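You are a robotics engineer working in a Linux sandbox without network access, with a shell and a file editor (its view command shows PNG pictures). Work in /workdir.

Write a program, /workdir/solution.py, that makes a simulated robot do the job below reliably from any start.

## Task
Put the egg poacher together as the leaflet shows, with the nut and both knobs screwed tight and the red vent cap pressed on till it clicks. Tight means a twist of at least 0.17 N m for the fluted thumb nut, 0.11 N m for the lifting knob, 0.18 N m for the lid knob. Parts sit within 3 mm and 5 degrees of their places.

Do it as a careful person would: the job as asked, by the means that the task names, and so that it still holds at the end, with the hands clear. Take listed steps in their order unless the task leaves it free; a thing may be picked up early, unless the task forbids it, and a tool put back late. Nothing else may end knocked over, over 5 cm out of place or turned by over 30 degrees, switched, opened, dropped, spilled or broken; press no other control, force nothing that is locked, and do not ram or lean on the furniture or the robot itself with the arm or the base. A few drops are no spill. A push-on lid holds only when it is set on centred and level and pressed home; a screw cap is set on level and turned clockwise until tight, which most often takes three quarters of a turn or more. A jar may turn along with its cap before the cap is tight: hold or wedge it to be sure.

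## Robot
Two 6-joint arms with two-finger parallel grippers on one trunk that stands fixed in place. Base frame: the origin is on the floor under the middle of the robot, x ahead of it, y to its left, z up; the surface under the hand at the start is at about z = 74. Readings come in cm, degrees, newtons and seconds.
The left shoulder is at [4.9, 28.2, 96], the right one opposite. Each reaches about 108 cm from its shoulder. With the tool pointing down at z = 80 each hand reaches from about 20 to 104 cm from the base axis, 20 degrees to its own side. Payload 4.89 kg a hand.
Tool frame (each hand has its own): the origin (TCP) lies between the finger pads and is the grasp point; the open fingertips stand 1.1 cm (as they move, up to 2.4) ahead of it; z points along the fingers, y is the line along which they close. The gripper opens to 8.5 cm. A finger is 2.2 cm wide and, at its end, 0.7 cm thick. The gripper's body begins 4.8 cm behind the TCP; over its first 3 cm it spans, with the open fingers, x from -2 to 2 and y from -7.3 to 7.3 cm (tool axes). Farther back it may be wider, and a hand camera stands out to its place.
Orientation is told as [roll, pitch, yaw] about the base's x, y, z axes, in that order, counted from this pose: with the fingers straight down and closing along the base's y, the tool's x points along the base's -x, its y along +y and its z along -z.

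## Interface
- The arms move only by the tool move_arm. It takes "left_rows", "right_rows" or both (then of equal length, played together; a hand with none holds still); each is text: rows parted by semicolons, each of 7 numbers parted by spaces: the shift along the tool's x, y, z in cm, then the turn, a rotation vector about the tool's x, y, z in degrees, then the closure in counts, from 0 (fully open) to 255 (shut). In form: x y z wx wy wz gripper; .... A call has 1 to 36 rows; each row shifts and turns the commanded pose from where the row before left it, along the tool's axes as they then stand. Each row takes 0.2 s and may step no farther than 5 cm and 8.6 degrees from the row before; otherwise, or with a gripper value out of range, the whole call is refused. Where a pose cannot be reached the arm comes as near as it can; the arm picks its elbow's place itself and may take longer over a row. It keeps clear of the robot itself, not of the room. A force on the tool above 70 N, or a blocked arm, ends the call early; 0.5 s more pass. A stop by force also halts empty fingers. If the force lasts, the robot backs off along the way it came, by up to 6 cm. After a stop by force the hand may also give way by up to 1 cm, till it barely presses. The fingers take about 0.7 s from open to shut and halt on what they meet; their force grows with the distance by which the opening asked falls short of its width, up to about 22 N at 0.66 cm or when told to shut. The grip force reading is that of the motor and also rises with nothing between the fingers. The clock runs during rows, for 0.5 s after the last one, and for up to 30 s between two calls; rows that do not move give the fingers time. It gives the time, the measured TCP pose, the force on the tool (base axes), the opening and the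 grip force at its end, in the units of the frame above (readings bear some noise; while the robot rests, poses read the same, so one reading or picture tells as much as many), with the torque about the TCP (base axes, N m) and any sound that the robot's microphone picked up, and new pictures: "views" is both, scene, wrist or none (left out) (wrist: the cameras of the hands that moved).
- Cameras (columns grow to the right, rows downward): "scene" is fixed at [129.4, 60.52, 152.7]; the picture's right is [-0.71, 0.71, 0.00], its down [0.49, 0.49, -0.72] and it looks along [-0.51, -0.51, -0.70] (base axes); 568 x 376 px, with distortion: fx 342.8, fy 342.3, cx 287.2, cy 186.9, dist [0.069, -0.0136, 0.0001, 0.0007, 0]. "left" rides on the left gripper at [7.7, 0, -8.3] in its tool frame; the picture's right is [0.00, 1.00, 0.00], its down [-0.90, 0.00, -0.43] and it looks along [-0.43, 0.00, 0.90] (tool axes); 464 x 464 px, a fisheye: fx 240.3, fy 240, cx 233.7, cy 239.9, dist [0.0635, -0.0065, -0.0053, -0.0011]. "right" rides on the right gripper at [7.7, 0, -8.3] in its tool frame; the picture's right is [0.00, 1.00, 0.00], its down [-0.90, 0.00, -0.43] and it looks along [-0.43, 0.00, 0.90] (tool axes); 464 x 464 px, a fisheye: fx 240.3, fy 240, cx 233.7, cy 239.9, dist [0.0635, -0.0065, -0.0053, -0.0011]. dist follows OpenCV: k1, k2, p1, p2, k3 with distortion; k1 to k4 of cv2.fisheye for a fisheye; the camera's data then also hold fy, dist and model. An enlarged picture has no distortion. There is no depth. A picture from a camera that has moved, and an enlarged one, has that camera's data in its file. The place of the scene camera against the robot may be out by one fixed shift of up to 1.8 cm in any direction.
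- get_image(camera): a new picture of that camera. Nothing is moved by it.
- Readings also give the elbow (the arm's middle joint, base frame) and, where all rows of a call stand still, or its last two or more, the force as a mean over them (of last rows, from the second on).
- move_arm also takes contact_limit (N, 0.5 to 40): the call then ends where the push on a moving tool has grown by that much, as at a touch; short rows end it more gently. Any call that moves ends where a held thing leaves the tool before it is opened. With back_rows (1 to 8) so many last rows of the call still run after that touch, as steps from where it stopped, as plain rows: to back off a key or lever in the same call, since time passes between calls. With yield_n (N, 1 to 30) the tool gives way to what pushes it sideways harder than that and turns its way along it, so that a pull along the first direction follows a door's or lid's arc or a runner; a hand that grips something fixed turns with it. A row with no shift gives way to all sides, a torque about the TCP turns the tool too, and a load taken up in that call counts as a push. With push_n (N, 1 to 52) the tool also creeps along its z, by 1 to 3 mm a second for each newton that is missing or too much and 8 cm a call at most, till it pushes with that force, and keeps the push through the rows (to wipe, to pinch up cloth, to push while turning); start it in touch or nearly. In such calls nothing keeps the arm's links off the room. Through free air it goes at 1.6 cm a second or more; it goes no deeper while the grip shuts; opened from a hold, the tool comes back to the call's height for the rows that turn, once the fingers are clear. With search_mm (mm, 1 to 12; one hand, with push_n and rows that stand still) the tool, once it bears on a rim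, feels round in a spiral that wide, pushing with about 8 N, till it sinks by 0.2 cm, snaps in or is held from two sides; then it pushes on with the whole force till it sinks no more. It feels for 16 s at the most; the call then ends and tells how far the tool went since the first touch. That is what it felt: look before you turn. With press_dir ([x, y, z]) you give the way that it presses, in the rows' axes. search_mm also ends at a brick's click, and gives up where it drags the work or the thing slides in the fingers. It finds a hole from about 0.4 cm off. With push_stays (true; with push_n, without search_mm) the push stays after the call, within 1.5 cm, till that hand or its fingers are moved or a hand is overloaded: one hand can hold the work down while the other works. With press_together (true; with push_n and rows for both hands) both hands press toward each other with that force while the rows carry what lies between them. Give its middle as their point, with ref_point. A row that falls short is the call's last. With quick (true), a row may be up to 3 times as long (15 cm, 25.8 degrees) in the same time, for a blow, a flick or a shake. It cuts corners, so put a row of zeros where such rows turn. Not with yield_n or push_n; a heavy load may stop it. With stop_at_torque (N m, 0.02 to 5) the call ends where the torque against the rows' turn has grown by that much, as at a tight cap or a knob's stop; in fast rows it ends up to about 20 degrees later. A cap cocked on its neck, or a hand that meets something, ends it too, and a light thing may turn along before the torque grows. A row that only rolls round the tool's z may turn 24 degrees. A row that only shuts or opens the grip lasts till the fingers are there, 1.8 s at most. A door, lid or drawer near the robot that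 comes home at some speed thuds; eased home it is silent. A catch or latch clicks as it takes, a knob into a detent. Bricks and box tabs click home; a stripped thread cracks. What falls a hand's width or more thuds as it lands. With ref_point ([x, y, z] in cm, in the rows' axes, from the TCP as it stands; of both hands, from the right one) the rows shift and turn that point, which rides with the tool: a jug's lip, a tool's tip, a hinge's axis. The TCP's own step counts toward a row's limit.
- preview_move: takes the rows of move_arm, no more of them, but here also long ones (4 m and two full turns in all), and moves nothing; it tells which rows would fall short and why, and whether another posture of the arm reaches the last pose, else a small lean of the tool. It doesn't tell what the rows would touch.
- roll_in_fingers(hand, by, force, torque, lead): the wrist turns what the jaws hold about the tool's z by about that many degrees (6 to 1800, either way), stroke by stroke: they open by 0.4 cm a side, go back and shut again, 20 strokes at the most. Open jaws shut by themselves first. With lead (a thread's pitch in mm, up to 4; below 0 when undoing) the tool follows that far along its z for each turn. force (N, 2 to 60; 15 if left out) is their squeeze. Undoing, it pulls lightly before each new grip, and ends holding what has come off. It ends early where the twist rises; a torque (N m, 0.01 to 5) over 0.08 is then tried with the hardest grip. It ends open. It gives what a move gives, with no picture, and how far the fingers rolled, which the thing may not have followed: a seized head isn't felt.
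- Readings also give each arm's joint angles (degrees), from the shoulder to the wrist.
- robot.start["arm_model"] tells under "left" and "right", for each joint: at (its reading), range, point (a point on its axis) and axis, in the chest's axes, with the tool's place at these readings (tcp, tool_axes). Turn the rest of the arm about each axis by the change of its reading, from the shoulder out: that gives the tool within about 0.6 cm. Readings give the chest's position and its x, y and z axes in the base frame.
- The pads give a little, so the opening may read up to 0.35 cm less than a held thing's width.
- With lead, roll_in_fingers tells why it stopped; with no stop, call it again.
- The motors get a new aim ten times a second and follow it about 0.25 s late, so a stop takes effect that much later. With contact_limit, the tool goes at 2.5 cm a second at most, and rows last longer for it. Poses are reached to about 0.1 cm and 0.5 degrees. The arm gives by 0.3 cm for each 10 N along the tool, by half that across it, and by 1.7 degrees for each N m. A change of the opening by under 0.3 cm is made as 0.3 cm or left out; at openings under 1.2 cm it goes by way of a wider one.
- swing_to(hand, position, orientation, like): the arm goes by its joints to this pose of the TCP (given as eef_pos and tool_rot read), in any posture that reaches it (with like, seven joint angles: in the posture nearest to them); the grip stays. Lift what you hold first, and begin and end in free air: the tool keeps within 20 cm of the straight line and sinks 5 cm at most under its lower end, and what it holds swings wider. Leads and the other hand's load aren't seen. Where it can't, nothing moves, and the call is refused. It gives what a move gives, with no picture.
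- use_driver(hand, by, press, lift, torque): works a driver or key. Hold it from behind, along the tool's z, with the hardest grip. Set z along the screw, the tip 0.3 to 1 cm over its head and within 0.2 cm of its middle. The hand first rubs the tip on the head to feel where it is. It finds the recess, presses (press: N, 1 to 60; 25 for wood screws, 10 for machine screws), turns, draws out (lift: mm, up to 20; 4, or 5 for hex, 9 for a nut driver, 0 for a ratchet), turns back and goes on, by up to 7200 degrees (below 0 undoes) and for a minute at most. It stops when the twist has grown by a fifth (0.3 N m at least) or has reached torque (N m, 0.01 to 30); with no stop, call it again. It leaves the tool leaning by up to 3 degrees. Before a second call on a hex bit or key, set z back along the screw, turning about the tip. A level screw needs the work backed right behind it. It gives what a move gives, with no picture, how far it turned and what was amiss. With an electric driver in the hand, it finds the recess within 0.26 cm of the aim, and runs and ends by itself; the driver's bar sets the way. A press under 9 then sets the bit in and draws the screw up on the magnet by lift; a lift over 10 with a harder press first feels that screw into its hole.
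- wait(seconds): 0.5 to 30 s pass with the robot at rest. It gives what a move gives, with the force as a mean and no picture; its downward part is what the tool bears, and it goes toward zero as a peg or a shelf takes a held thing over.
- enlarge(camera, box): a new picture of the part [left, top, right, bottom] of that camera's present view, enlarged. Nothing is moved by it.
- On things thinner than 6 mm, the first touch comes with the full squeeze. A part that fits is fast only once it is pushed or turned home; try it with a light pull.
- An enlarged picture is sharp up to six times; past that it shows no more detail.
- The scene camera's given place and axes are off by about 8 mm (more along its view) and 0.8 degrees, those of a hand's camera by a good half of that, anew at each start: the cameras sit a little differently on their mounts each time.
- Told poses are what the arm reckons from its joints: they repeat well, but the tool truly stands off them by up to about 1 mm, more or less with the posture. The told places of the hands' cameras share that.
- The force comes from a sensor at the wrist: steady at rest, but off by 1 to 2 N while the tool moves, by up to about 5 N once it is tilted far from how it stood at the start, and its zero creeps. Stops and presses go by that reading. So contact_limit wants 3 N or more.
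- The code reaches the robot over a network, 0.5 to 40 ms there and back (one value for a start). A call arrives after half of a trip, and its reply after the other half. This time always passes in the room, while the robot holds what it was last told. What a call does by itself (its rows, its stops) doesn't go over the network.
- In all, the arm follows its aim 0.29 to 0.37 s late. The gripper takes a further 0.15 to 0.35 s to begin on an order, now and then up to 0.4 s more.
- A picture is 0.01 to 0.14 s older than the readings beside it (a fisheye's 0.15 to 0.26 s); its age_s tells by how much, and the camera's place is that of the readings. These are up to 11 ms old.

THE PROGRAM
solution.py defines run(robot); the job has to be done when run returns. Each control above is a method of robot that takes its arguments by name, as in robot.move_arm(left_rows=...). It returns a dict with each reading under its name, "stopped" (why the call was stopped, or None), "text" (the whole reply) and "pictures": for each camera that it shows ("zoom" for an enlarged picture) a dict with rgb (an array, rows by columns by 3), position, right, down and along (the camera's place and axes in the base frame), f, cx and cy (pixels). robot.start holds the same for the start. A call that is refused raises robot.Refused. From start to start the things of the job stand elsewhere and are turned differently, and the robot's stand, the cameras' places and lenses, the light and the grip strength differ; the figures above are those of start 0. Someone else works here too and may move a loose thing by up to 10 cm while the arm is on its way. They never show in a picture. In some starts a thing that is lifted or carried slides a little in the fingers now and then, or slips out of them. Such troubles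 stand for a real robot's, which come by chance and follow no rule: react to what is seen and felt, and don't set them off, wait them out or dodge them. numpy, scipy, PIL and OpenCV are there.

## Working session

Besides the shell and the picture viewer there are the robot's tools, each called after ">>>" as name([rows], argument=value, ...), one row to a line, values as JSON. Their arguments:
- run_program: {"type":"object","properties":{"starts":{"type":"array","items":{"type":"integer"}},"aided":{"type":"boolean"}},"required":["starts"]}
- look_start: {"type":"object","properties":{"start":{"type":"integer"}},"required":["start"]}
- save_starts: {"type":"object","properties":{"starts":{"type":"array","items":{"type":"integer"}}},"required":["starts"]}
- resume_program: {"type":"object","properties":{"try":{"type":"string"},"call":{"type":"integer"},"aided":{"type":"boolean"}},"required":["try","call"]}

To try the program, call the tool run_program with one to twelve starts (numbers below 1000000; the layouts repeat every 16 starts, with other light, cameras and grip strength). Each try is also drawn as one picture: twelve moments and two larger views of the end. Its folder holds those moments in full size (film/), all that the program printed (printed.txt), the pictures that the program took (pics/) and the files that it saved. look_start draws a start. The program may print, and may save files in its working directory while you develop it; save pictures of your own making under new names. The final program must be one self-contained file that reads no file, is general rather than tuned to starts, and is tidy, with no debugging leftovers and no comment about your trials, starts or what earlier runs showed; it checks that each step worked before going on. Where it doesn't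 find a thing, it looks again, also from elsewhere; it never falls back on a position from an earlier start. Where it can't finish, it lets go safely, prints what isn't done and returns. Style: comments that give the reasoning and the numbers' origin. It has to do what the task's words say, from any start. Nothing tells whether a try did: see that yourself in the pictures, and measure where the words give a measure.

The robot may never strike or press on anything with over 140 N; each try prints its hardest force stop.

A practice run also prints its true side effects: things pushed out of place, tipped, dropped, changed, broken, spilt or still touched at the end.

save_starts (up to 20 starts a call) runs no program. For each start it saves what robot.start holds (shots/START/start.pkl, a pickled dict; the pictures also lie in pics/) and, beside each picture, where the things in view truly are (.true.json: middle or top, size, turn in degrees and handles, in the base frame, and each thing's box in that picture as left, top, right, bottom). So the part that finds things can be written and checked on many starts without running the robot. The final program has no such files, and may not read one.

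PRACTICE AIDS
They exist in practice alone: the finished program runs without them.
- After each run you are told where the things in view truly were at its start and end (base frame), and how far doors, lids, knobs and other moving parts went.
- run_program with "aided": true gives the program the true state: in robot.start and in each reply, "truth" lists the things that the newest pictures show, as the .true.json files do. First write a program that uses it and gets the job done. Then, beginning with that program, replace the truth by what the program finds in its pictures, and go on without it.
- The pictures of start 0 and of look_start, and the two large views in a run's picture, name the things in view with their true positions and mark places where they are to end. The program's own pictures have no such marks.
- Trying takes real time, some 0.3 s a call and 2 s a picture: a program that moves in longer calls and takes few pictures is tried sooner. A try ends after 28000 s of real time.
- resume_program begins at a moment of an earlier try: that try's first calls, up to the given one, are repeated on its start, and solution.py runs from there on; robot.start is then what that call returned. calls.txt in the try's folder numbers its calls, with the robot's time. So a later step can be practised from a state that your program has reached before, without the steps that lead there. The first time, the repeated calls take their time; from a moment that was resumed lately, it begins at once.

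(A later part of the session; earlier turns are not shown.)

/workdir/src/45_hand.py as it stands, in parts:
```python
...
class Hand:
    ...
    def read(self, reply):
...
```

```bash
cd /workdir; grep -v "^  #\|^    ev\|^hint\|^CLUES" runs/040_start73/log.txt | cut -c1-200 | head -150
```

```text
FIND handle
EXAMINE (95.28 14.47 77.55 y34.5 t32.4)
see examine handle (94.30 13.00 75.12 y91.3 t89.4) moved [0.02 -0.06 0.03 -0.79 0.05 0.11] share 0.81
EXAMINED True (94.30 13.00 75.12 y91.3 t89.4) fallen True (15s)
FOUND (94.30 13.00 75.12 y91.3 t89.4) (56s)
STAND 52 takes, cost 5.7 (74.15 52.18 75.20 y-28.7 t59.9) (1s)
TAKE handle (94.30 13.00 75.12 y91.3 t89.4) left lean 17 cost 2.0 width 1.55 fits False draw [0. 3.]
see seize handle (94.59 13.13 75.12 y91.3 t89.4) moved [0.31 -0.00 0.06 0.00 0.08 0.00] share 0.87
see look_around vent cap (100.99 7.05 73.99 y-0.0 t0.0) moved [0.24 -0.18 0.00 0.00 0.00 0.00] share 0.81
see look_around pan (83.84 10.00 73.99 y90.0 t0.0) moved [-0.00 -0.05 0.00 0.00 0.00 0.27] share 0.73
TROUBLE in take : the handle was not gripped
FIND handle
EXAMINE (94.31 13.07 75.18 y14.0 t89.3)
see examine handle (94.32 13.04 75.12 y84.0 t89.6) moved [0.00 -0.02 0.01 0.12 0.09 0.18] share 0.97
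EXAMINED True (94.32 13.04 75.12 y84.0 t89.6) fallen True (15s)
FOUND (94.32 13.04 75.12 y84.0 t89.6) (54s)
STAND 18 takes, cost 6.3 (68.81 49.55 75.19 y-66.0 t59.7) (0s)
TAKE handle (94.32 13.04 75.12 y84.0 t89.6) left lean 20 cost 2.2 width 1.55 fits False draw [0. 3.]
see seize handle (94.34 13.04 75.12 y84.1 t89.6) moved [0.02 -0.00 0.01 0.00 0.04 0.00] share 0.97
see seize handle (93.86 13.00 75.12 y83.0 t89.6) moved [-0.41 0.01 -0.24 -0.01 -1.12 -0.01] share 0.99
TROUBLE in take : the handle has slipped out of the fingers
FIND handle
EXAMINE (90.19 19.67 77.72 y23.0 t14.1)
see examine handle (91.97 18.48 73.99 y29.3 t0.0) moved [-0.00 -0.04 0.00 0.00 0.00 0.10] share 0.87
EXAMINED True (91.97 18.48 73.99 y29.3 t0.0) fallen False (15s)
FOUND (91.97 18.48 73.99 y29.3 t0.0) (56s)
STEP 0 handle call 167 t 339.8
SWEEPS vent cap (100.99 7.05 73.99 y-0.0 t0.0)
strokes 100 (5s)
TAKE handle (91.97 18.48 73.99 y29.3 t0.0) left lean 10 cost 0.9 width 2.45 fits False draw None
see seize handle (92.09 18.50 73.99 y29.3 t0.0) moved [0.12 -0.04 0.00 0.00 0.00 -0.08] share 0.80
see seize handle (92.03 18.64 73.99 y28.5 t0.0) moved [0.01 0.15 0.00 0.00 0.00 -0.80] share 0.79
hold vs grip [0.04 -0.06 -0.05 -0.19 -0.02 -0.84] bias [-0.01 0.00 0.01 -0.00 0.17 -0.01] share 0.79 (16s)
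PUT handle (72.08 -3.78 73.99 y-90.7 t0.0) left lean 10
slid 0.08 hold vs grip [0.01 -0.03 -0.06 -0.19 0.03 -1.04] (1s)
LOWERED handle left 0.01 push 1.1 (8s)
see put_down handle (72.10 -3.76 73.99 y-90.3 t0.0) moved [-0.01 -0.01 0.00 0.00 0.00 0.41] share 0.88
TAKE handle (72.10 -3.76 73.99 y-90.3 t0.0) right lean 27 cost 1.9 width 2.25 fits False draw None
see seize handle (72.09 -3.61 73.99 y-89.9 t0.0) moved [-0.15 -0.01 0.00 0.00 0.00 0.35] share 0.97
see seize handle (72.20 -3.56 73.99 y-90.3 t0.0) moved [-0.05 0.11 0.00 0.00 0.00 -0.39] share 0.94
hold vs grip [0.10 -0.02 0.03 -0.00 0.20 -0.38] bias [0.01 -0.00 -0.01 0.00 -0.04 0.00] share 0.94 (14s)
slid 0.17 hold vs grip [0.09 0.01 0.03 -0.00 0.12 0.17] (1s)
LOWERED handle left 0.03 push 1.2 (6s)
STAND 1 takes, cost 3.5 (71.97 -3.77 73.99 y-89.9 t0.0) (0s)
PUT handle (71.97 -3.77 73.99 y-89.9 t0.0) right lean 27
slid 0.11 hold vs grip [0.09 -0.01 0.02 -0.00 0.44 -0.11] (1s)
LOWERED handle left 0.06 push 1.2 (5s)
see put_down handle (71.94 -3.71 73.99 y-89.7 t0.0) moved [0.04 -0.07 0.00 0.00 0.00 0.18] share 0.96
FIND vent cap
EXAMINE (96.96 10.23 73.59 y8.9 t0.3)
see examine vent cap (96.80 10.02 73.99 y-0.6 t0.0) moved [0.01 0.01 0.00 0.00 0.00 0.00] share 0.84
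EXAMINED True (96.80 10.02 73.99 y-0.6 t0.0) fallen False (18s)
FOUND (96.80 10.02 73.99 y-0.6 t0.0) (24s)
SWEEPS vent cap (96.80 10.02 73.99 y-0.6 t0.0)
strokes 24 (5s)
TAKE handle (71.94 -3.71 73.99 y-89.7 t0.0) left lean 32 cost 2.1 width 2.25 fits False draw None
see seize handle (71.96 -3.76 73.99 y-90.0 t0.0) moved [0.04 0.02 0.00 0.00 0.00 -0.26] share 0.99
see seize handle (71.89 -3.73 73.99 y-89.9 t0.0) moved [-0.02 -0.07 0.00 0.00 0.00 0.13] share 0.98
hold vs grip [-0.02 0.03 0.05 0.01 0.00 0.30] bias [0.03 -0.00 -0.03 -0.00 0.07 0.00] share 0.98 (17s)
slid 0.04 hold vs grip [-0.03 0.03 0.04 0.01 0.13 0.24] (1s)
LOWERED handle left 0.02 push 1.3 (7s)
STAND 1 takes, cost 4.0 (74.02 49.96 73.99 y-105.1 t0.0) (0s)
PUT handle (74.02 49.96 73.99 y-105.1 t0.0) left lean 32
slid 0.11 hold vs grip [-0.02 0.01 0.04 0.01 0.21 -0.02] (1s)
LOWERED handle left 0.02 push 0.6 (6s)
see put_down handle (74.01 49.87 73.99 y-104.7 t0.0) moved [0.05 -0.02 0.00 0.00 0.00 0.12] share 0.98
FIND vent cap
EXAMINE (98.82 2.65 73.99 y-7.4 t5.5)
see examine vent cap (98.74 2.64 73.99 y-18.2 t0.0) moved [-0.11 -0.06 0.00 0.00 0.00 0.00] share 1.00
EXAMINED True (98.74 2.64 73.99 y-18.2 t0.0) fallen False (11s)
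FOUND (98.74 2.64 73.99 y-18.2 t0.0) (16s)
TAKE cup (85.28 31.15 73.99 y-92.7 t0.0) left lean 0 cost 0.0 width 6.8 fits False draw None
see seize cup (85.37 31.11 73.99 y-92.5 t0.0) moved [0.04 0.09 0.00 0.00 0.00 0.26] share 0.97
see seize cup (85.38 31.10 73.99 y-96.0 t0.0) moved [0.02 0.01 0.00 0.00 0.00 -3.54] share 0.57
hold vs grip [0.08 0.07 -0.06 -0.09 0.20 -3.63] bias [0.00 0.00 -0.02 -0.06 -0.06 0.00] share 0.58 (16s)
PUT cup (83.99 54.43 73.99 y-92.7 t0.0) left lean 0
slid 0.03 hold vs grip [0.09 0.08 -0.08 -0.09 0.28 -3.60] (1s)
LOWERED cup left -0.02 push 1.1 (7s)
see put_down cup (83.83 54.49 73.99 y-88.8 t0.0) moved [-0.08 -0.13 0.00 0.00 0.00 3.80] share 0.96
TAKE handle (74.01 49.87 73.99 y-104.7 t0.0) left lean 0 cost 0.0 width 2.45 fits True draw None
see seize handle (73.96 49.83 73.99 y-104.7 t0.0) moved [0.05 -0.04 0.00 0.00 0.00 0.01] share 0.99
see seize handle (73.92 49.82 73.99 y-104.2 t0.0) moved [0.02 -0.03 0.00 0.00 0.00 0.54] share 0.78
hold vs grip [0.03 0.04 0.05 0.30 0.00 0.40] bias [-0.00 -0.00 0.00 0.00 0.11 0.01] share 0.78 (12s)
TROUBLE in insert : the handle has slipped out of the fingers
FIND handle
EXAMINE (66.34 39.80 83.75 y78.5 t45.0)
see examine handle (69.33 51.00 76.27 y142.6 t90.6) moved [15.92 0.91 0.34 3.94 0.80 -178.46] share 0.22
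EXAMINED False (69.33 51.00 76.27 y142.6 t90.6) fallen True (21s)
EXAMINE (69.67 73.14 74.77 y0.0 t27.8)
see examine handle (65.14 77.55 74.92 y2.8 t86.3) moved [-0.31 0.00 -0.00 0.07 0.01 0.00] share 0.33
EXAMINED False (65.14 77.55 74.92 y2.8 t86.3) fallen True (23s)
EXAMINE (68.86 35.91 74.99 y77.2 t10.3)
see examine handle (71.94 50.96 73.95 y-99.4 t8.6) moved [15.57 0.00 0.02 -1.78 -3.32 -179.38] share 0.70
EXAMINED False (71.94 50.96 73.95 y-99.4 t8.6) fallen True (23s)
EXAMINE (42.99 43.27 75.76 y91.1 t38.2)
see examine handle (41.82 41.49 75.61 y-85.1 t98.0) moved [0.05 -0.00 0.00 0.11 0.00 -0.02] share 0.38
EXAMINED False (41.82 41.49 75.61 y-85.1 t98.0) fallen True (21s)
EXAMINE (71.97 15.61 80.01 y61.7 t32.0)
see examine handle (73.19 11.16 74.58 y60.4 t8.8) moved [0.36 -0.03 -0.10 0.06 0.44 0.39] share 0.11
EXAMINED False (73.19 11.16 74.58 y60.4 t8.8) fallen True (23s)
EXAMINE (83.09 20.26 73.95 y87.9 t45.3)
see examine handle (82.76 19.42 76.58 y86.5 t44.9) moved [-0.09 0.30 -0.36 -0.07 -0.08 0.38] share 0.04
EXAMINED False (82.76 19.42 76.58 y86.5 t44.9) fallen True (26s)
EXAMINE (47.24 34.28 74.78 y-1.4 t32.7)
see examine handle (62.91 33.26 73.73 y-121.9 t31.1) moved [15.45 0.78 -0.60 -1.24 0.13 -171.39] share 0.15
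EXAMINED False (62.91 33.26 73.73 y-121.9 t31.1) fallen True (22s)
EXAMINE (47.33 34.45 74.96 y-1.4 t30.8)
see examine handle (46.98 34.03 74.30 y-1.6 t20.0) moved [0.00 0.01 -0.03 -0.17 0.05 -0.03] share 0.31
EXAMINED False (46.98 34.03 74.30 y-1.6 t20.0) fallen True (25s)
EXAMINE (41.92 51.05 74.21 y91.2 t36.3)
see examine handle (42.87 69.45 74.78 y-85.9 t77.5) moved [15.90 0.23 -0.00 -0.03 -0.11 -178.37] share 0.49
EXAMINED False (42.87 69.45 74.78 y-85.9 t77.5) fallen True (28s)
EXAMINE (44.98 34.33 74.49 y79.0 t30.4)
see examine handle (41.83 32.29 75.91 y-89.1 t101.1) moved [-0.03 -0.06 0.00 0.68 -0.01 0.05] share 0.46
EXAMINED False (41.83 32.29 75.91 y-89.1 t101.1) fallen True (21s)
EXAMINE (67.03 21.08 81.63 y88.6 t35.5)
see examine handle (64.85 33.44 73.93 y-89.1 t15.4) moved [15.58 0.32 -0.10 -1.10 -0.34 -177.62] share 0.26
EXAMINED False (64.85 33.44 73.93 y-89.1 t15.4) fallen True (21s)
EXAMINE (67.11 21.39 81.89 y88.4 t42.4)
see examine handle (61.76 18.20 74.26 y-79.2 t96.6) moved [-0.03 0.00 -0.00 0.02 -0.00 -0.03] share 0.98
EXAMINED False (61.76 18.20 74.26 y-79.2 t96.6) fallen True (25s)
EXAMINE (73.36 9.38 81.62 y-58.2 t94.7)
see examine handle (73.09 21.45 85.21 y-89.3 t34.1) moved [15.62 0.13 -0.09 -0.98 0.51 179.35] share 0.14
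EXAMINED False (73.09 21.45 85.21 y-89.3 t34.1) fallen True (24s)
EXAMINE (66.54 75.15 74.42 y-1.8 t41.4)
see examine handle (65.33 77.57 74.92 y1.4 t82.8) moved [0.00 -0.00 -0.00 0.30 0.03 -0.03] share 0.43
EXAMINED True (65.33 77.57 74.92 y1.4 t82.8) fallen True (18s)
FOUND (65.33 77.57 74.92 y1.4 t82.8) (425s)
STAND 877 takes, cost 1.2 (68.79 56.22 74.98 y-88.6 t45.0) (1s)
TAKE handle (65.33 77.57 74.92 y1.4 t82.8) left lean 7 cost 0.0 width 1.55 fits False draw None
see seize handle (66.36 78.64 74.92 y1.4 t82.8) moved [1.03 0.13 -1.06 -0.00 -0.05 -0.01] share 0.74
see look_around cup (76.02 63.25 73.99 y125.8 t0.0) moved [-0.11 0.03 0.00 0.00 0.00 0.01] share 0.93
TROUBLE in take : the handle was not gripped
FIND handle
EXAMINE (80.69 77.16 75.76 y180.0 t98.9)
see examine handle (76.99 75.69 75.80 y4.1 t86.8) moved [15.56 -0.09 0.07 -1.03 0.79 179.43] share 0.37
EXAMINED True (76.99 75.69 75.80 y4.1 t86.8) fallen True (17s)
FOUND (76.99 75.69 75.80 y4.1 t86.8) (33s)
STAND 668 takes, cost 1.3 (69.55 40.65 74.98 y94.1 t45.0) (1s)
TAKE handle (76.99 75.69 75.80 y4.1 t86.8) left lean 3 cost 0.0 width 1.55 fits False draw None
see seize handle (77.33 76.82 75.80 y4.8 t86.8) moved [0.34 0.06 1.14 -0.00 -0.63 0.04] share 0.71
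see look_around cup (76.02 63.29 73.99 y125.8 t0.0) moved [0.03 -0.02 0.00 0.00 0.00 0.05] share 0.94
TROUBLE in take : the handle was not gripped
FIND handle
EXAMINE (89.13 77.41 74.33 y156.0 t97.6)
see examine handle (97.79 77.29 75.48 y-170.0 t97.2) moved [0.53 0.03 -0.00 0.19 -0.01 -0.11] share 0.43
EXAMINED True (97.79 77.29 75.48 y-170.0 t97.2) fallen True (16s)
FOUND (97.79 77.29 75.48 y-170.0 t97.2) (34s)
STAND 140 takes, cost 5.7 (67.64 53.11 74.98 y-80.0 t45.0) (0s)
TAKE handle (97.79 77.29 75.48 y-170.0 t97.2) left lean 43 cost 1.8 width 1.55 fits False draw None
```

```bash
cd /workdir; grep -v "^  #\|^    ev\|^hint\|^CLUES" runs/040_start73/log.txt | cut -c1-200 | sed -n 150,200p; grep -n "handle has slipped" runs/040_start73/log.txt; awk '/TROUBLE in insert : the handle has slipped/{f=1} f' runs/040_start73/log.txt | cut -c1-220 | head -90
```

```text
TAKE handle (97.79 77.29 75.48 y-170.0 t97.2) left lean 43 cost 1.8 width 1.55 fits False draw None
see seize handle (95.98 77.51 75.48 y-169.9 t97.2) moved [-1.80 -0.07 -0.21 -0.00 0.17 -0.02] share 0.38
TROUBLE in take : the handle is not where it was
FIND handle
EXAMINE (85.31 75.95 73.48 y-1.3 t23.9)
see examine handle (105.90 77.43 75.34 y-172.6 t83.8) moved [16.40 0.01 -0.04 -0.11 -1.51 -178.85] share 0.44
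EXAMINED True (105.90 77.43 75.34 y-172.6 t83.8) fallen True (15s)
FOUND (105.90 77.43 75.34 y-172.6 t83.8) (27s)
STAND 285 takes, cost 3.6 (69.99 40.69 74.98 y97.4 t45.0) (0s)
TAKE handle (105.90 77.43 75.34 y-172.6 t83.8) left lean 24 cost 0.9 width 1.55 fits False draw None
see seize handle (104.74 77.69 75.34 y-172.6 t83.8) moved [1.15 -0.04 -0.26 -0.00 -0.06 0.01] share 0.42
TROUBLE in take : the handle was not gripped
FIND handle
EXAMINE (68.07 76.61 74.79 y0.5 t28.3)
see examine handle (85.64 77.25 75.52 y-178.2 t88.5) moved [15.55 0.23 -0.17 -1.73 2.58 -179.35] share 0.31
EXAMINED False (85.64 77.25 75.52 y-178.2 t88.5) fallen True (20s)
EXAMINE (99.92 77.19 75.11 y158.7 t102.6)
see examine handle (100.99 77.28 74.98 y-174.5 t103.1) moved [-0.27 0.01 -0.00 0.14 0.02 -0.14] share 0.50
EXAMINED False (100.99 77.28 74.98 y-174.5 t103.1) fallen True (17s)
EXAMINE (86.72 76.51 74.46 y-0.1 t30.1)
see examine handle (104.88 76.98 75.66 y2.7 t101.8) moved [15.54 -0.18 -0.05 0.42 -0.48 178.44] share 0.39
EXAMINED False (104.88 76.98 75.66 y2.7 t101.8) fallen True (18s)
EXAMINE (97.27 77.13 75.49 y-172.5 t98.4)
see examine handle (100.32 76.85 73.99 y1.0 t0.0) moved [0.01 -0.22 0.00 0.00 0.00 0.63] share 0.32
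EXAMINED False (100.32 76.85 73.99 y1.0 t0.0) fallen False (15s)
EXAMINE (79.90 75.55 78.51 y177.7 t26.1)
see examine handle (85.40 75.73 75.79 y36.4 t90.6) moved [0.45 0.25 0.12 1.27 0.66 -1.39] share 0.44
EXAMINED True (85.40 75.73 75.79 y36.4 t90.6) fallen True (23s)
FOUND (85.40 75.73 75.79 y36.4 t90.6) (131s)
STAND 760 takes, cost 1.2 (68.12 56.18 74.98 y-83.6 t45.0) (1s)
TAKE handle (85.40 75.73 75.79 y36.4 t90.6) left lean 1 cost 0.0 width 1.55 fits False draw None
see seize handle (85.83 74.47 75.79 y35.9 t90.6) moved [-0.43 -0.02 -1.26 0.00 -0.47 0.01] share 0.76
see look_around cup (76.01 63.27 73.99 y125.8 t0.0) moved [-0.02 0.02 0.00 0.00 0.00 -0.00] share 0.92
TROUBLE in take : the handle was not gripped
FIND handle
EXAMINE (68.90 35.02 73.73 y77.4 t12.0)
see examine handle (72.15 50.91 73.99 y-99.3 t0.0) moved [15.57 -0.11 0.00 0.00 0.00 179.52] share 0.89
EXAMINED True (72.15 50.91 73.99 y-99.3 t0.0) fallen False (20s)
FOUND (72.15 50.91 73.99 y-99.3 t0.0) (38s)
STEP 0 handle call 545 t 1363.5
TAKE handle (72.15 50.91 73.99 y-99.3 t0.0) left lean 0 cost 0.0 width 2.45 fits True draw None
see seize handle (72.12 50.85 73.99 y-99.4 t0.0) moved [0.06 -0.02 0.00 0.00 0.00 -0.05] share 0.90
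see seize handle (71.97 50.88 73.99 y-98.4 t0.0) moved [0.00 -0.16 0.00 0.00 0.00 0.94] share 0.80
hold vs grip [0.03 0.06 -0.05 0.50 0.11 1.26] bias [-0.01 0.00 0.02 0.00 0.16 0.00] share 0.80 (18s)
slid 0.14 hold vs grip [0.09 0.01 -0.09 0.50 0.48 1.51] (1s)
see insert pan (83.89 10.03 73.99 y90.1 t0.0) moved [0.03 -0.05 0.00 0.00 0.00 0.15] share 0.75
LOWERED handle left 2.35 push 0.6 (5s)
slid 0.38 hold vs grip [0.04 0.05 0.17 0.50 0.11 -0.32] (1s)
see insert pan (83.89 10.02 73.99 y90.1 t0.0) moved [-0.01 0.00 0.00 0.00 0.00 0.00] share 0.74
LOWERED handle left 0.23 push 1.2 (9s)
see see_seated pan (83.86 10.03 73.99 y89.7 t0.0) moved [0.01 0.03 0.00 0.00 0.00 -0.42] share 0.69
105:TROUBLE in take : the handle has slipped out of the fingers
345:TROUBLE in insert : the handle has slipped out of the fingers
TROUBLE in insert : the handle has slipped out of the fingers
FIND handle
  #283 t636.5 move_arm20  l p[65.92 42.14 95.43] r[-0.2 0.1 0.1] F[0.6 0.2 -0.5] T[-0.02 0.1 0.0] op8.52 
  #284 t636.5 get_image {'camera': 'left'}  
CLUES [52.5 31.3 74.8]2.5:0.60 [52.6 31.4 75. ]2.5:0.60 [70.5 43.  74.8]2.5:0.59 [75.3 74.5 74.8]2.5:0.35 [42.6 49.3 74.8]2.5:0.31 [72.  42.2 74.8]8.0:0.20 (0s)
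  #285 t636.5 enlarge {'camera': 'left', 'box': [37, 0, 255, 218]}  
hint (45.76 20.53 82.20 y41.1 t30.0) 0.60 (2s)
  #286 t636.5 enlarge {'camera': 'left', 'box': [36, 0, 256, 220]}  
hint (48.08 21.15 82.46 y43.2 t30.0) 0.60 (3s)
  #287 t636.5 enlarge {'camera': 'left', 'box': [140, 124, 341, 325]}  
hint (66.34 39.80 83.75 y78.5 t45.0) 1.23 (3s)
  #288 t636.5 enlarge {'camera': 'left', 'box': [318, 182, 464, 328]}  
hint (69.67 73.14 74.77 y0.0 t27.8) 0.87 (3s)
  #289 t636.5 enlarge {'camera': 'left', 'box': [95, 94, 374, 373]}  
hint (68.86 35.91 74.99 y77.2 t10.3) 0.82 (6s)
EXAMINE (66.34 39.80 83.75 y78.5 t45.0)
  #290 t649.9 move_arm9  l p[64.74 44.18 97.3] r[0.1 0.0 18.6] F[0.4 -0.6 -0.5] T[0.08 0.06 -0.01] op8.52 
  #291 t649.9 enlarge {'camera': 'left', 'box': [145, 153, 301, 309]}  
  #292 t655.0 move_arm22  l p[72.78 42.63 97.31] r[0.1 -0.1 138.8] F[0.0 -0.1 -0.1] T[-0.01 0.01 0.0] op8.52 
  #293 t655.0 enlarge {'camera': 'left', 'box': [152, 151, 335, 334]}  
  #294 t662.9 move_arm36  l p[70.02 50.39 97.34] r[0.0 -0.2 -101.1] F[0.6 -0.8 -0.3] T[0.1 0.1 0.0] op8.52 
  #295 t663.9 move_arm2  l p[70.01 50.39 97.26] r[-0.3 0.2 -101.6] F[0.3 -0.3 -0.2] T[0.03 0.04 -0.01] op8.52 
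  #296 t663.9 enlarge {'camera': 'left', 'box': [134, 145, 330, 341]}  
    ev (66.35 40.00 83.63 y78.4 t45.7) -691 0.35
    ev (69.03 35.68 73.42 y79.1 t12.0) 34 0.53
    ev (69.07 35.75 74.24 y78.8 t17.9) -366 0.40
    ev (69.90 35.51 74.22 y81.2 t14.6) -431 0.39
    ev (69.03 35.68 73.42 y79.1 t12.0) 34 0.53
    ev (66.81 35.25 76.12 y-12.3 t90.2) -1246 0.14
see examine handle (69.33 51.00 76.27 y142.6 t90.6) moved [15.92 0.91 0.34 3.94 0.80 -178.46] share 0.22
EXAMINED False (69.33 51.00 76.27 y142.6 t90.6) fallen True (21s)
EXAMINE (69.67 73.14 74.77 y0.0 t27.8)
  #297 t677.9 move_arm28  l p[75.08 69.46 93.3] r[-0.1 0.3 58.1] F[0.0 -0.4 -0.1] T[0.06 -0.01 -0.01] op8.52 
  #298 t677.9 enlarge {'camera': 'left', 'box': [144, 142, 332, 330]}  
  #299 t682.2 move_arm18  l p[81.6 71.07 93.27] r[0.1 -0.1 148.5] F[-0.3 0.1 -0.1] T[-0.03 -0.02 0.0] op8.52 
  #300 t682.2 enlarge {'camera': 'left', 'box': [141, 144, 317, 320]}  
  #301 t689.7 move_arm34  l p[75.26 77.6 93.3] r[0.0 -0.2 -61.5] F[0.5 -0.2 -0.3] T[0.02 0.09 0.0] op8.52 
  #302 t689.7 enlarge {'camera': 'left', 'box': [134, 139, 325, 330]}  
    ev (69.94 74.60 74.23 y-1.7 t28.1) -1017 0.24
    ev (65.45 77.55 74.92 y2.7 t86.2) -674 0.34
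    ev (70.08 76.02 73.22 y-1.6 t27.5) -431 0.40
    ev (86.62 75.52 75.73 y177.4 t81.3) -508 0.37
    ev (69.59 77.99 74.30 y1.1 t18.4) -778 0.31
    ev (65.45 77.55 74.92 y2.7 t86.2) -674 0.34
see examine handle (65.14 77.55 74.92 y2.8 t86.3) moved [-0.31 0.00 -0.00 0.07 0.01 0.00] share 0.33
    ev (65.14 77.55 74.92 y2.8 t86.3) -641 0.34
EXAMINED False (65.14 77.55 74.92 y2.8 t86.3) fallen True (23s)
EXAMINE (68.86 35.91 74.99 y77.2 t10.3)
  #303 t701.2 move_arm16  l p[65.94 42.94 92.81] r[0.0 -0.1 7.1] F[0.3 0.6 0.2] T[-0.11 0.07 0.0] op8.52 
  #304 t701.2 enlarge {'camera': 'left', 'box': [131, 137, 329, 335]}  
  #305 t706.3 move_arm22  l p[73.53 39.82 92.82] r[0.2 -0.1 127.1] F[-0.1 0.1 0.2] T[-0.03 0.02 -0.01] op8.52 
  #306 t706.3 enlarge {'camera': 'left', 'box': [149, 145, 328, 324]}  
  #307 t714.2 move_arm36  l p[72.36 47.94 92.88] r[-0.1 0.1 -113.1] F[0.3 -0.3 0.0] T[0.03 0.05 0.01] op8.52 
  #308 t715.3 move_arm2  l p[72.36 47.93 92.89] r[-0.1 0.1 -113.0] F[0.4 -0.4 -0.2] T[0.05 0.07 0.0] op8.52 
  #309 t715.3 enlarge {'camera': 'left', 'box': [137, 138, 330, 331]}  
    ev (68.99 35.76 74.74 y78.0 t8.7) -567 0.36
    ev (69.23 35.60 73.81 y80.2 t9.8) -94 0.49
    ev (69.17 35.65 73.52 y80.1 t10.8) -38 0.50
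    ev (69.77 35.53 73.95 y80.9 t8.1) -220 0.46
    ev (69.23 35.60 73.81 y80.2 t9.8) -94 0.49
    ev (69.27 35.57 74.32 y-111.7 t94.0) -328 0.40
see examine handle (71.94 50.96 73.95 y-99.4 t8.6) moved [15.57 0.00 0.02 -1.78 -3.32 -179.38] share 0.70
EXAMINED False (71.94 50.96 73.95 y-99.4 t8.6) fallen True (23s)
  #310 t729.5 move_arm31  l p[70.49 33.64 100.69] r[0.0 0.0 80.2] F[0.5 0.4 -0.3] T[-0.07 0.1 -0.02] op8.52 
  #311 t729.5 get_image {'camera': 'left'}  
CLUES [70.8 43.  74.8]2.5:0.60 [42.9 52.9 74.8]2.5:0.58 [78.9 24.7 74.8]2.5:0.45 [77.1 25.5 79. ]2.5:0.45 [42.3 39.7 74.8]2.5:0.22 [72.  42.2 74.8]8.0:0.20 (0s)
  #312 t729.5 enlarge {'camera': 'left', 'box': [325, 204, 450, 329]}  
hint (42.99 43.27 75.76 y91.1 t38.2) 1.13 (2s)
  #313 t729.5 enlarge {'camera': 'left', 'box': [73, 44, 261, 232]}  
hint (83.09 20.26 73.95 y87.9 t45.3) 0.64 (3s)
  #314 t729.5 enlarge {'camera': 'left', 'box': [66, 35, 281, 250]}  
hint (71.97 15.61 80.01 y61.7 t32.0) 0.64 (3s)
  #315 t729.5 enlarge {'camera': 'left', 'box': [328, 134, 464, 270]}  
hint (52.29 32.84 83.12 y149.8 t30.0) 0.22 (3s)
EXAMINE (42.99 43.27 75.76 y91.1 t38.2)
  #316 t739.1 move_arm14  l p[47.77 47.34 95.72] r[0.0 0.2 135.3] F[0.7 0.1 0.3] T[-0.02 0.1 0.01] op8.52 
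  #317 t739.1 enlarge {'camera': 'left', 'box': [144, 148, 323, 327]}  
  #318 t747.0 move_arm36  l p[45.53 55.24 95.73] r[0.0 -0.3 -104.8] F[0.2 -0.4 0.0] T[0.04 0.04 0.01] op8.52 
  #319 t748.1 move_arm2  l p[45.54 55.24 95.73] r[0.0 -0.2 -104.7] F[0.2 -0.3 -0.1] T[0.03 0.05 0.01] op8.52 
  #320 t748.1 enlarge {'camera': 'left', 'box': [140, 138, 322, 320]}  
  #321 t753.2 move_arm22  l p[39.87 49.36 95.68] r[0.3 -0.2 15.2] F[0.7 0.4 0.2] T[-0.07 0.14 0.0] op8.52 
  #322 t753.2 enlarge {'camera': 'left', 'box': [138, 142, 330, 334]}  
    ev (42.85 43.43 75.57 y91.1 t39.0) -1845 0.03
    ev (41.82 41.44 75.61 y-85.1 t97.9) -420 0.39
    ev (42.14 40.91 74.66 y91.4 t16.6) -1181 0.21
    ev (42.48 44.09 77.27 y91.5 t8.7) -1158 0.22
    ev (41.79 41.69 72.51 y91.3 t7.2) -722 0.31
    ev (41.82 41.44 75.61 y-85.1 t97.9) -420 0.39
see examine handle (41.82 41.49 75.61 y-85.1 t98.0) moved [0.05 -0.00 0.00 0.11 0.00 -0.02] share 0.38
    ev (41.82 41.49 75.61 y-85.1 t98.0) -419 0.39
```

```bash
cd /workdir; sed -n 30,50p runs/040_start73/log.txt | cut -c1-260; sed -n 88,108p runs/040_start73/log.txt | cut -c1-300; python3 - <<'EOF'
import re,glob,collections
import numpy as np
d=collections.defaultdict(list)
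for f in sorted(glob.glob('/workdir/runs/0[23][0-9]_*/log.txt')):
    L=open(f).read().split('\n')
    for a,b in zip(L,L[1:]):
        if a.startswith('see ') and ' handle (' in a and b.startswith('    ev'):
            d[a.split()[1]].append((float(b.split()[-1]),f[14:25]))
for k,v in d.items(): print(k,len(v),sorted(v)[:12])
EOF
```

```text
    ev (94.80 12.41 74.66 y35.9 t15.6) -298 0.44
    ev (94.26 13.01 75.18 y144.2 t90.2) 1384 0.83
see examine handle (94.30 13.00 75.12 y91.3 t89.4) moved [0.02 -0.06 0.03 -0.79 0.05 0.11] share 0.81
    ev (94.30 13.00 75.12 y91.3 t89.4) 1410 0.84
EXAMINED True (94.30 13.00 75.12 y91.3 t89.4) fallen True (15s)
FOUND (94.30 13.00 75.12 y91.3 t89.4) (56s)
STAND 52 takes, cost 5.7 (74.15 52.18 75.20 y-28.7 t59.9) (1s)
TAKE handle (94.30 13.00 75.12 y91.3 t89.4) left lean 17 cost 2.0 width 1.55 fits False draw [0. 3.]
  #118 t223.2 move_arm16  l p[97.51 16.79 82.75] r[-15.7 -6.7 35.8] F[0.6 0.1 0.5] T[0.03 0.12 -0.01] op2.71 
  #119 t223.2 enlarge {'camera': 'left', 'box': [123, 131, 344, 352]}  
see seize handle (94.59 13.13 75.12 y91.3 t89.4) moved [0.31 -0.00 0.06 0.00 0.08 0.00] share 0.87
    ev (94.59 13.13 75.12 y91.3 t89.4) 401 0.88
  #120 t224.6 move_arm3  l p[97.96 16.79 81.84] r[-15.7 -6.7 35.8] F[0.6 0.0 0.2] T[0.01 0.12 0.0] op2.71 
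  #121 t227.0 move_arm9 {'contact_limit': 6.0} l p[99.01 16.14 78.0] r[-15.7 -6.8 35.8] F[0.7 0.2 0.5] T[-0.01 0.12 -0.02] op2.71 the left upper arm leant on something, up to 7 N
  #122 t229.0 move_arm7  l p[97.72 16.94 82.67] r[-15.4 -6.9 36.2] F[0.5 0.1 -0.4] T[-0.01 0.09 -0.02] op2.71 the left upper arm leant on something, up to 9 N
  #123 t233.9 move_arm21  l p[97.21 11.4 84.02] r[0.2 -24.1 -50.4] F[1.3 0.3 0.7] T[-0.01 0.23 -0.06] op8.52 
  #124 t233.9 enlarge {'camera': 'left', 'box': [189, 192, 279, 282]}  
see look_around vent cap (100.99 7.05 73.99 y-0.0 t0.0) moved [0.24 -0.18 0.00 0.00 0.00 0.00] share 0.81
    ev (100.99 7.05 73.99 y-0.0 t0.0) 164 0.99
  #125 t237.2 move_arm13  l p[77.95 15.04 98.44] r[0.1 0.1 -20.6] F[0.4 0.4 0.1] T[-0.06 0.07 0.0] op8.52 
  #126 t237.2 enlarge {'camera': 'left', 'box': [131, 167, 295, 331]}  
EXAMINED True (94.32 13.04 75.12 y84.0 t89.6) fallen True (15s)
FOUND (94.32 13.04 75.12 y84.0 t89.6) (54s)
STAND 18 takes, cost 6.3 (68.81 49.55 75.19 y-66.0 t59.7) (0s)
TAKE handle (94.32 13.04 75.12 y84.0 t89.6) left lean 20 cost 2.2 width 1.55 fits False draw [0. 3.]
  #143 t286.0 move_arm11  l p[94.3 18.67 90.08] r[0.0 -12.2 -14.7] F[0.4 0.8 -0.1] T[-0.11 0.07 -0.01] op8.52 
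  #144 t286.0 enlarge {'camera': 'left', 'box': [152, 157, 302, 307]}  
see seize handle (94.34 13.04 75.12 y84.1 t89.6) moved [0.02 -0.00 0.01 0.00 0.04 0.00] share 0.97
    ev (94.34 13.04 75.12 y84.1 t89.6) 719 0.96
  #145 t289.4 move_arm13  l p[97.05 16.46 82.76] r[-15.4 -12.4 35.4] F[0.9 0.4 0.3] T[-0.05 0.17 -0.02] op2.76 
  #146 t290.8 move_arm3  l p[97.38 16.38 81.8] r[-15.4 -12.4 35.9] F[0.9 0.1 0.2] T[-0.01 0.16 -0.01] op2.76 
  #147 t293.2 move_arm9 {'contact_limit': 6.0} l p[98.7 15.99 77.96] r[-15.4 -12.4 35.9] F[0.9 0.0 0.2] T[0.02 0.16 0.0] op2.76 
  #148 t295.3 move_arm5  l p[98.68 16.0 78.04] r[-15.4 -12.4 35.5] F[1.0 -0.6 1.7] T[0.02 0.12 0.03] op1.8 
  #149 t295.3 enlarge {'camera': 'left', 'box': [109, 138, 349, 378]}  
see seize handle (93.86 13.00 75.12 y83.0 t89.6) moved [-0.41 0.01 -0.24 -0.01 -1.12 -0.01] share 0.99
  #150 t297.6 move_arm8 {'contact_limit': 8.0} l p[98.7 19.01 78.18] r[-15.4 -12.3 35.4] F[0.8 -0.5 -1.0] T[0.08 0.16 0.01] op1.73 
  #151 t299.4 move_arm7  l p[97.19 19.39 82.55] r[-15.4 -12.4 35.4] F[1.2 -0.3 -0.7] T[0.07 0.15 0.01] op0.0 stopped in row 7 (left hand): the held thing left the tool; the commanded pose is now the measured one
  #152 t300.9 wait {'seconds': 1}  
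TROUBLE in take : the handle has slipped out of the fingers
FIND handle
  #153 t304.1 move_arm13  l p[89.3 22.48 93.72] r[0.0 -12.2 -13.1] F[0.9 -0.2 -0.6] T[0.04 0.12 0.0] op8.52 
  #154 t304.1 get_image {'camera': 'left'}  
examine 69 [(0.05, '038_start73'), (0.14, '038_start73'), (0.14, '038_start73'), (0.16, '038_start73'), (0.17, '038_start73'), (0.19, '038_start73'), (0.22, '038_start79'), (0.24, '038_start73'), (0.28, '038_start73'), (0.29, '038_start73'), (0.31, '038_start73'), (0.32, '023_start8/')]
seize 98 [(0.01, '038_start80'), (0.41, '038_start73'), (0.45, '038_start79'), (0.47, '038_start79'), (0.5, '038_start73'), (0.54, '038_start73'), (0.64, '038_start73'), (0.66, '038_start73'), (0.69, '028_start63'), (0.73, '027_start57'), (0.78, '038_start73'), (0.81, '026_start47')]
put_down 23 [(0.68, '038_start79'), (0.76, '027_start57'), (0.78, '028_start64'), (0.8, '026_start47'), (0.83, '028_start63'), (0.87, '026_start41'), (0.88, '025_start41'), (0.88, '028_start58'), (0.9, '025_start54'), (0.92, '025_start48'), (0.94, '025_start41'), (0.94, '026_start41')]
inspect 14 [(0.49, '025_start59'), (0.82, '025_start48'), (0.82, '026_start46'), (0.83, '025_start39'), (0.85, '025_start54'), (0.88, '025_start42'), (0.89, '025_start41'), (0.91, '026_start37'), (0.92, '026_start49'), (0.94, '026_start40'), (0.94, '026_start44'), (0.94, '026_start47')]
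see_seated 31 [(0.83, '028_start62'), (0.86, '038_start75'), (0.87, '028_start70'), (0.87, '038_start78'), (0.89, '038_start74'), (0.91, '027_start50'), (0.92, '027_start37'), (0.92, '028_start64'), (0.93, '028_start58'), (0.93, '028_start65'), (0.93, '036_start66'), (0.93, '038_start81')]
```

```bash
cd /workdir; grep -l "leant on" runs/0[2-4]*/log.txt | while read f; do echo $f $(grep -o "the [a-z ]* leant on something, up to [0-9]* N" $f | sort | uniq -c | tr '\n' ';'); done; grep -v "^  #\|^    ev\|^hint\|^CLUES\|^scan" runs/038_start79/log.txt | cut -c1-170 | head -60
```

```text
runs/021_start36/log.txt 1 the left upper arm leant on something, up to 10 N; 3 the left upper arm leant on something, up to 5 N; 2 the left upper arm leant on something, up to 6 N; 4 the left upper arm leant on something, up to 7 N; 2 the left upper arm leant on something, up to 8 N; 5 the left upper arm leant on something, up to 9 N; 1 the right upper arm leant on something, up to 10 N; 2 the right upper arm leant on something, up to 11 N; 1 the right upper arm leant on something, up to 12 N; 1 the right upper arm leant on something, up to 15 N; 1 the right upper arm leant on something, up to 4 N; 2 the right upper arm leant on something, up to 5 N; 1 the right upper arm leant on something, up to 6 N; 1 the right upper arm leant on something, up to 7 N; 1 the right upper arm leant on something, up to 9 N;
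runs/021_start37/log.txt 2 the left forearm leant on something, up to 5 N; 4 the left forearm leant on something, up to 7 N; 4 the left upper arm leant on something, up to 12 N; 2 the left upper arm leant on something, up to 19 N; 1 the left upper arm leant on something, up to 22 N; 1 the left upper arm leant on something, up to 23 N; 3 the left upper arm leant on something, up to 6 N; 2 the left upper arm leant on something, up to 7 N; 2 the left upper arm leant on something, up to 8 N; 1 the right forearm leant on something, up to 12 N; 1 the right forearm leant on something, up to 15 N; 2 the right forearm leant on something, up to 5 N; 1 the right upper arm leant on something, up to 10 N; 3 the right upper arm leant on something, up to 11 N; 1 the right upper arm leant on something, up to 12 N; 3 the right upper arm leant on something, up to 13 N; 1 the right upper arm leant on something, up to 14 N; 2 the right upper arm leant on something, up to 8 N; 1 the right upper arm leant on something, up to 9 N;
runs/021_start38/log.txt 2 the left forearm leant on something, up to 8 N; 2 the left upper arm leant on something, up to 10 N; 1 the left upper arm leant on something, up to 11 N; 1 the left upper arm leant on something, up to 12 N; 2 the left upper arm leant on something, up to 13 N; 1 the left upper arm leant on something, up to 14 N; 1 the left upper arm leant on something, up to 6 N; 1 the left upper arm leant on something, up to 7 N; 3 the left upper arm leant on something, up to 8 N; 1 the right forearm leant on something, up to 10 N; 1 the right forearm leant on something, up to 4 N; 1 the right upper arm leant on something, up to 12 N; 2 the right upper arm leant on something, up to 14 N; 1 the right upper arm leant on something, up to 15 N; 3 the right upper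 arm leant on something, up to 4 N; 5 the right upper arm leant on something, up to 5 N; 2 the right upper arm leant on something, up to 6 N; 1 the right upper arm leant on something, up to 7 N; 1 the right upper arm leant on something, up to 8 N; 2 the right upper arm leant on something, up to 9 N;
runs/028_start60/log.txt 1 the left forearm leant on something, up to 29 N;
runs/038_start74/log.txt 1 the left forearm leant on something, up to 21 N; 1 the left forearm leant on something, up to 22 N;
runs/040_start73/log.txt 1 the left upper arm leant on something, up to 7 N; 1 the left upper arm leant on something, up to 9 N;
SURVEY table 73.98 leaflet(60.40 -1.60 73.98 y-0.0 t0.0); cup(66.85 7.52 73.98 y163.5 t0.0); vent cap(82.64 21.83 73.98 y-0.0 t0.0); cup(97.33 26.04 73.98 y114.5 t0.0); h
STEP 0 handle call 78 t 95.5
TAKE handle (98.52 2.80 73.98 y-102.0 t0.0) right lean 23 cost 3.1 width 2.75 fits False draw None
see seize handle (98.58 2.76 73.98 y-101.7 t0.0) moved [0.02 0.07 0.00 0.00 0.00 0.21] share 0.68
see seize handle (98.50 2.78 73.98 y-101.3 t0.0) moved [-0.01 -0.09 0.00 0.00 0.00 0.46] share 0.57
hold vs grip [0.01 -0.03 0.02 0.21 0.04 0.28] bias [-0.04 0.00 0.02 0.01 0.20 0.01] share 0.58 (19s)
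PUT handle (61.79 32.25 73.98 y-72.0 t0.0) right lean 23
slid 1.62 hold vs grip [0.39 -0.02 -0.11 0.23 -6.10 -1.30] (1s)
LOWERED handle left 0.08 push 2.2 (7s)
see put_down handle (61.99 32.03 73.98 y-72.5 t0.0) moved [0.20 0.03 0.00 0.00 0.00 -0.57] share 0.63
TAKE handle (61.99 32.03 73.98 y-72.5 t0.0) left lean 0 cost 0.0 width 2.45 fits True draw None
see seize handle (62.06 31.98 73.98 y-72.6 t0.0) moved [0.07 0.05 0.00 0.00 0.00 -0.10] share 0.96
see seize handle (62.05 31.94 73.98 y-72.6 t0.0) moved [0.04 -0.03 0.00 0.00 0.00 -0.02] share 0.78
TROUBLE in take : the handle has slipped out of the fingers
FIND handle
EXAMINE (42.27 3.13 78.86 y108.7 t47.3)
see examine handle (39.15 2.50 74.11 y88.7 t13.0) moved [0.13 0.04 0.05 -0.40 -0.08 -0.02] share 0.37
EXAMINED True (39.15 2.50 74.11 y88.7 t13.0) fallen True (17s)
FOUND (39.15 2.50 74.11 y88.7 t13.0) (44s)
STAND 936 takes, cost 1.7 (60.00 27.66 73.98 y178.7 t0.0) (1s)
TAKE handle (39.15 2.50 74.11 y88.7 t13.0) left lean 13 cost 0.0 width 2.45 fits False draw None
see seize handle (39.33 2.83 74.11 y88.8 t13.0) moved [0.34 -0.17 -0.06 0.00 -0.02 0.07] share 0.45
TROUBLE in take : the handle was not gripped
FIND handle
EXAMINE (11.58 -0.86 73.16 y91.0 t42.0)
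see examine handle (17.56 -2.70 74.14 y89.0 t11.3) moved [-0.10 -0.00 -0.00 -0.08 0.01 0.01] share 0.24
EXAMINED False (17.56 -2.70 74.14 y89.0 t11.3) fallen True (17s)
EXAMINE (39.82 2.69 74.27 y90.8 t24.3)
see examine handle (39.33 2.81 75.70 y91.3 t27.5) moved [0.56 -0.01 0.20 0.48 0.81 0.05] share 0.27
EXAMINED False (39.33 2.81 75.70 y91.3 t27.5) fallen True (22s)
EXAMINE (15.53 -10.34 74.32 y91.3 t17.2)
see examine handle (14.92 -15.87 79.13 y60.4 t58.8) moved [0.01 0.02 0.00 0.16 0.01 0.85] share 0.33
EXAMINED False (14.92 -15.87 79.13 y60.4 t58.8) fallen True (21s)
EXAMINE (39.06 -3.97 76.55 y90.0 t7.4)
see examine handle (37.52 0.65 79.67 y86.6 t19.3) moved [0.40 0.25 0.23 0.45 -1.07 0.06] share 0.37
EXAMINED True (37.52 0.65 79.67 y86.6 t19.3) fallen True (27s)
FOUND (37.52 0.65 79.67 y86.6 t19.3) (119s)
STAND 1035 takes, cost 1.4 (59.99 27.37 73.98 y176.6 t0.0) (1s)
TAKE handle (37.52 0.65 79.67 y86.6 t19.3) left lean 19 cost 0.0 width 2.45 fits False draw None
see seize handle (38.19 0.69 79.67 y87.9 t19.3) moved [0.10 -0.66 -0.04 -0.41 -0.14 1.25] share 0.44
TROUBLE in take : the handle was not gripped
FIND handle
EXAMINE (15.18 -14.20 73.62 y91.4 t18.5)
see examine handle (17.36 -15.08 75.31 y88.2 t57.2) moved [0.00 0.01 -0.00 0.45 -0.01 0.01] share 0.35
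EXAMINED False (17.36 -15.08 75.31 y88.2 t57.2) fallen True (23s)
EXAMINE (40.04 7.57 73.83 y90.6 t46.5)
see examine handle (39.52 2.47 73.98 y89.9 t0.0) moved [0.01 -0.13 0.00 0.00 0.00 0.95] share 0.18
EXAMINED False (39.52 2.47 73.98 y89.9 t0.0) fallen False (23s)
EXAMINE (38.94 -11.00 78.32 y89.1 t7.0)
see examine handle (38.22 -14.41 78.21 y90.1 t5.6) moved [0.19 -0.01 -0.08 0.20 -0.39 0.19] share 0.42
EXAMINED False (38.22 -14.41 78.21 y90.1 t5.6) fallen True (19s)
EXAMINE (10.64 29.79 72.62 y91.5 t32.5)
see examine handle (11.55 49.18 74.91 y-92.2 t33.8) moved [15.97 0.22 0.11 0.34 0.65 -179.47] share 0.38
EXAMINED False (11.55 49.18 74.91 y-92.2 t33.8) fallen True (13s)
EXAMINE (65.97 18.19 75.80 y102.3 t21.3)
see examine handle (62.62 32.64 73.98 y-75.4 t0.0) moved [15.43 -0.08 0.00 0.00 0.00 179.83] share 0.93
EXAMINED True (62.62 32.64 73.98 y-75.4 t0.0) fallen False (17s)
FOUND (62.62 32.64 73.98 y-75.4 t0.0) (155s)
STEP 0 handle call 221 t 492.3
TAKE handle (62.62 32.64 73.98 y-75.4 t0.0) left lean 0 cost 0.0 width 2.45 fits True draw None
```

```bash
cd /workdir; awk '/handle has slipped/{f=1} f' runs/038_start79/log.txt | cut -c1-200 | head -24; for r in 028_start60 038_start74; do grep -B12 -A8 "leant on" runs/$r/log.txt | cut -c1-250 | grep -v "^    ev"; echo; done
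```

```text
TROUBLE in take : the handle has slipped out of the fingers
FIND handle
  #104 t171.3 move_arm14  l p[58.65 26.2 95.35] r[0.0 -0.3 -16.7] F[0.3 0.3 0.3] T[-0.04 0.04 -0.01] op8.53 
  #105 t171.3 get_image {'camera': 'left'}  
CLUES [42.9 11.3 74.8]2.5:0.59 [42.9 11.5 75. ]2.5:0.59 [64.8 25.1 74.8]2.5:0.55 [37.2 23.3 74.8]2.5:0.43 [74.1 59.6 74.8]2.5:0.32 [64.4 24.5 74.8]8.0:0.20 (0s)
  #106 t171.3 enlarge {'camera': 'left', 'box': [0, 18, 202, 220]}  
hint (42.16 4.35 78.60 y107.9 t45.3) 1.02 (5s)
  #107 t171.3 enlarge {'camera': 'left', 'box': [0, 17, 204, 221]}  
hint (42.27 3.13 78.86 y108.7 t47.3) 1.05 (5s)
  #108 t171.3 enlarge {'camera': 'left', 'box': [139, 135, 338, 334]}  
hint (65.85 18.21 74.56 y122.9 t28.8) 0.84 (5s)
  #109 t171.3 enlarge {'camera': 'left', 'box': [90, 90, 375, 375]}  
hint (66.19 17.50 74.21 y108.5 t12.6) 0.75 (10s)
EXAMINE (42.27 3.13 78.86 y108.7 t47.3)
  #110 t184.9 move_arm25  l p[36.94 13.15 95.36] r[-0.2 -0.1 -30.3] F[0.5 0.1 0.4] T[-0.02 0.06 0.01] op8.53 
  #111 t184.9 enlarge {'camera': 'left', 'box': [145, 147, 329, 331]}  
  #112 t187.8 move_arm11  l p[36.27 10.87 95.43] r[0.0 -0.1 -0.6] F[0.3 1.1 -0.3] T[-0.17 0.03 0.0] op8.53 
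  #113 t187.8 enlarge {'camera': 'left', 'box': [131, 138, 336, 343]}  
  #114 t190.6 move_arm11  l p[36.91 8.46 95.39] r[0.3 -0.1 29.5] F[0.1 0.8 -0.6] T[-0.12 0.03 0.0] op8.53 
  #115 t190.6 enlarge {'camera': 'left', 'box': [131, 137, 327, 333]}  
    ev (38.88 2.39 77.23 y95.1 t50.8) -802 0.31
    ev (39.61 2.16 74.90 y90.8 t25.0) -248 0.46
    ev (39.20 2.37 74.06 y88.7 t12.5) -63 0.51
    ev (39.09 4.53 74.54 y88.6 t12.6) -94 0.50
see see_seated pan (73.82 -4.81 73.98 y89.5 t0.0) moved [0.12 -0.02 0.00 0.00 0.00 -0.08] share 0.62
  #96 t164.4 enlarge {'camera': 'left', 'box': [157, 153, 321, 317]}  
see see_seated handle (73.99 6.23 78.84 y89.9 t3.9) moved [-0.06 -0.07 0.26 -0.01 3.95 0.42] share 0.93
INSPECT handle [-0.06 -0.07 0.00 0.00 0.00 0.42] -> None (5s)
STEP 1 nut call 96 t 164.4
TAKE nut (71.41 15.98 73.98 y6.6 t0.0) left lean 32 cost 1.3 width 2.45 fits False
  #97 t170.0 move_arm12  l p[68.06 16.94 81.61] r[-0.1 -31.6 -16.2] F[1.4 -0.4 0.7] T[0.06 0.21 0.07] op4.0 
  #98 t170.0 enlarge {'camera': 'left', 'box': [179, 174, 298, 293]}  
see seize nut (71.49 15.71 73.98 y5.1 t0.0) moved [0.05 -0.28 0.00 0.00 0.00 -1.47] share 0.77
  #99 t171.4 move_arm3  l p[68.65 16.62 80.76] r[0.2 -32.2 -17.2] F[0.8 0.5 1.0] T[-0.05 0.18 0.01] op4.0 the left forearm leant on something, up to 29 N
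TROUBLE in take : the hand met something
STEP 1 nut call 99 t 171.4
TAKE nut (71.49 15.71 73.98 y5.1 t0.0) right lean 32 cost 1.3 width 2.45 fits False
  #100 t178.7 move_arm22  l p[48.04 58.01 111.99] r[0.0 -0.1 -0.1] F[1.1 0.2 -0.3] T[-0.05 0.16 0.0] op4.0 
  #101 t185.5 move_arm31  r p[68.16 16.79 81.42] r[0.0 -32.1 -17.4] F[-0.4 -1.7 0.2] T[0.24 -0.04 0.13] op4.07 
  #102 t185.5 enlarge {'camera': 'right', 'box': [171, 184, 286, 299]}  
see seize nut (71.03 15.72 73.98 y9.2 t0.0) moved [-0.46 0.05 0.00 0.00 0.00 4.02] share 0.59

  #1062 t2063.9 move_arm2  l p[64.05 -12.72 81.09] r[0.5 -0.1 -19.4] F[-0.4 -0.7 -1.7] T[0.1 -0.04 0.01] op1.79 
  #1063 t2068.3 move_arm21 {'contact_limit': 4.0} l p[64.08 -12.68 79.57] r[0.5 0.0 -19.4] F[-0.2 -0.7 -1.5] T[0.07 -0.04 0.01] op1.79 stopped in row 19 (left hand): the force on the tool changed by as much as was asked; the commanded pose now lies o
LOWERED cup left -0.04 push 0.2 (6s)
  #1064 t2070.5 move_arm5  l p[64.01 -12.76 79.58] r[0.5 0.0 -19.4] F[0.2 -0.7 -1.8] T[0.09 0.03 0.01] op2.59 
  #1065 t2072.7 move_arm8  l p[64.07 -12.69 84.56] r[0.5 0.0 -19.4] F[0.0 -1.0 -2.3] T[0.15 0.01 -0.01] op2.59 
FIND cup
  #1066 t2075.6 move_arm11  l p[57.61 -7.53 96.92] r[-0.4 -0.4 -43.8] F[0.3 -1.1 -1.8] T[0.16 0.06 -0.02] op8.51 
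  #1067 t2075.6 get_image {'camera': 'left'}  
CLUES [ 61.6 -11.9  76.4]2.5:0.60 (0s)
  #1068 t2075.6 enlarge {'camera': 'left', 'box': [167, 177, 293, 303]}  
hint (61.72 -11.99 74.00 y-18.8 t0.4) 1.51 (1s)
EXAMINE (61.72 -11.99 74.00 y-18.8 t0.4)
  #1069 t2078.7 move_arm10  l p[56.74 -6.67 87.36] r[0.4 -24.0 -47.2] F[0.6 -1.3 -1.1] T[0.18 0.01 -0.07] op8.51 the left forearm leant on something, up to 22 N
TROUBLE in examine : the left arm was stopped: the arm touched something
  #1070 t2084.2 move_arm24  l p[60.3 -20.29 102.05] r[0.4 0.1 80.1] F[0.2 -0.5 -1.8] T[0.08 0.03 0.0] op8.51 the left forearm leant on something, up to 21 N
  #1071 t2090.3 move_arm27  l p[60.39 -3.37 102.34] r[0.1 -0.2 -79.8] F[-0.3 -1.0 -2.3] T[0.14 -0.03 -0.01] op8.51 
  #1072 t2090.3 get_image {'camera': 'left'}  
CLUES [ 61.5 -12.   76.4]2.5:0.60 (0s)
  #1073 t2090.3 enlarge {'camera': 'left', 'box': [176, 185, 284, 293]}  
hint (61.71 -11.95 74.04 y7.7 t0.9) 1.46 (1s)
EXAMINE (61.71 -11.95 74.04 y7.7 t0.9)
  #1074 t2093.6 move_arm11  l p[60.67 -4.61 87.13] r[0.3 -23.8 -81.8] F[0.6 -1.3 -0.9] T[0.16 0.06 -0.08] op8.51 
  #1075 t2093.6 enlarge {'camera': 'left', 'box': [160, 167, 303, 310]}  
```

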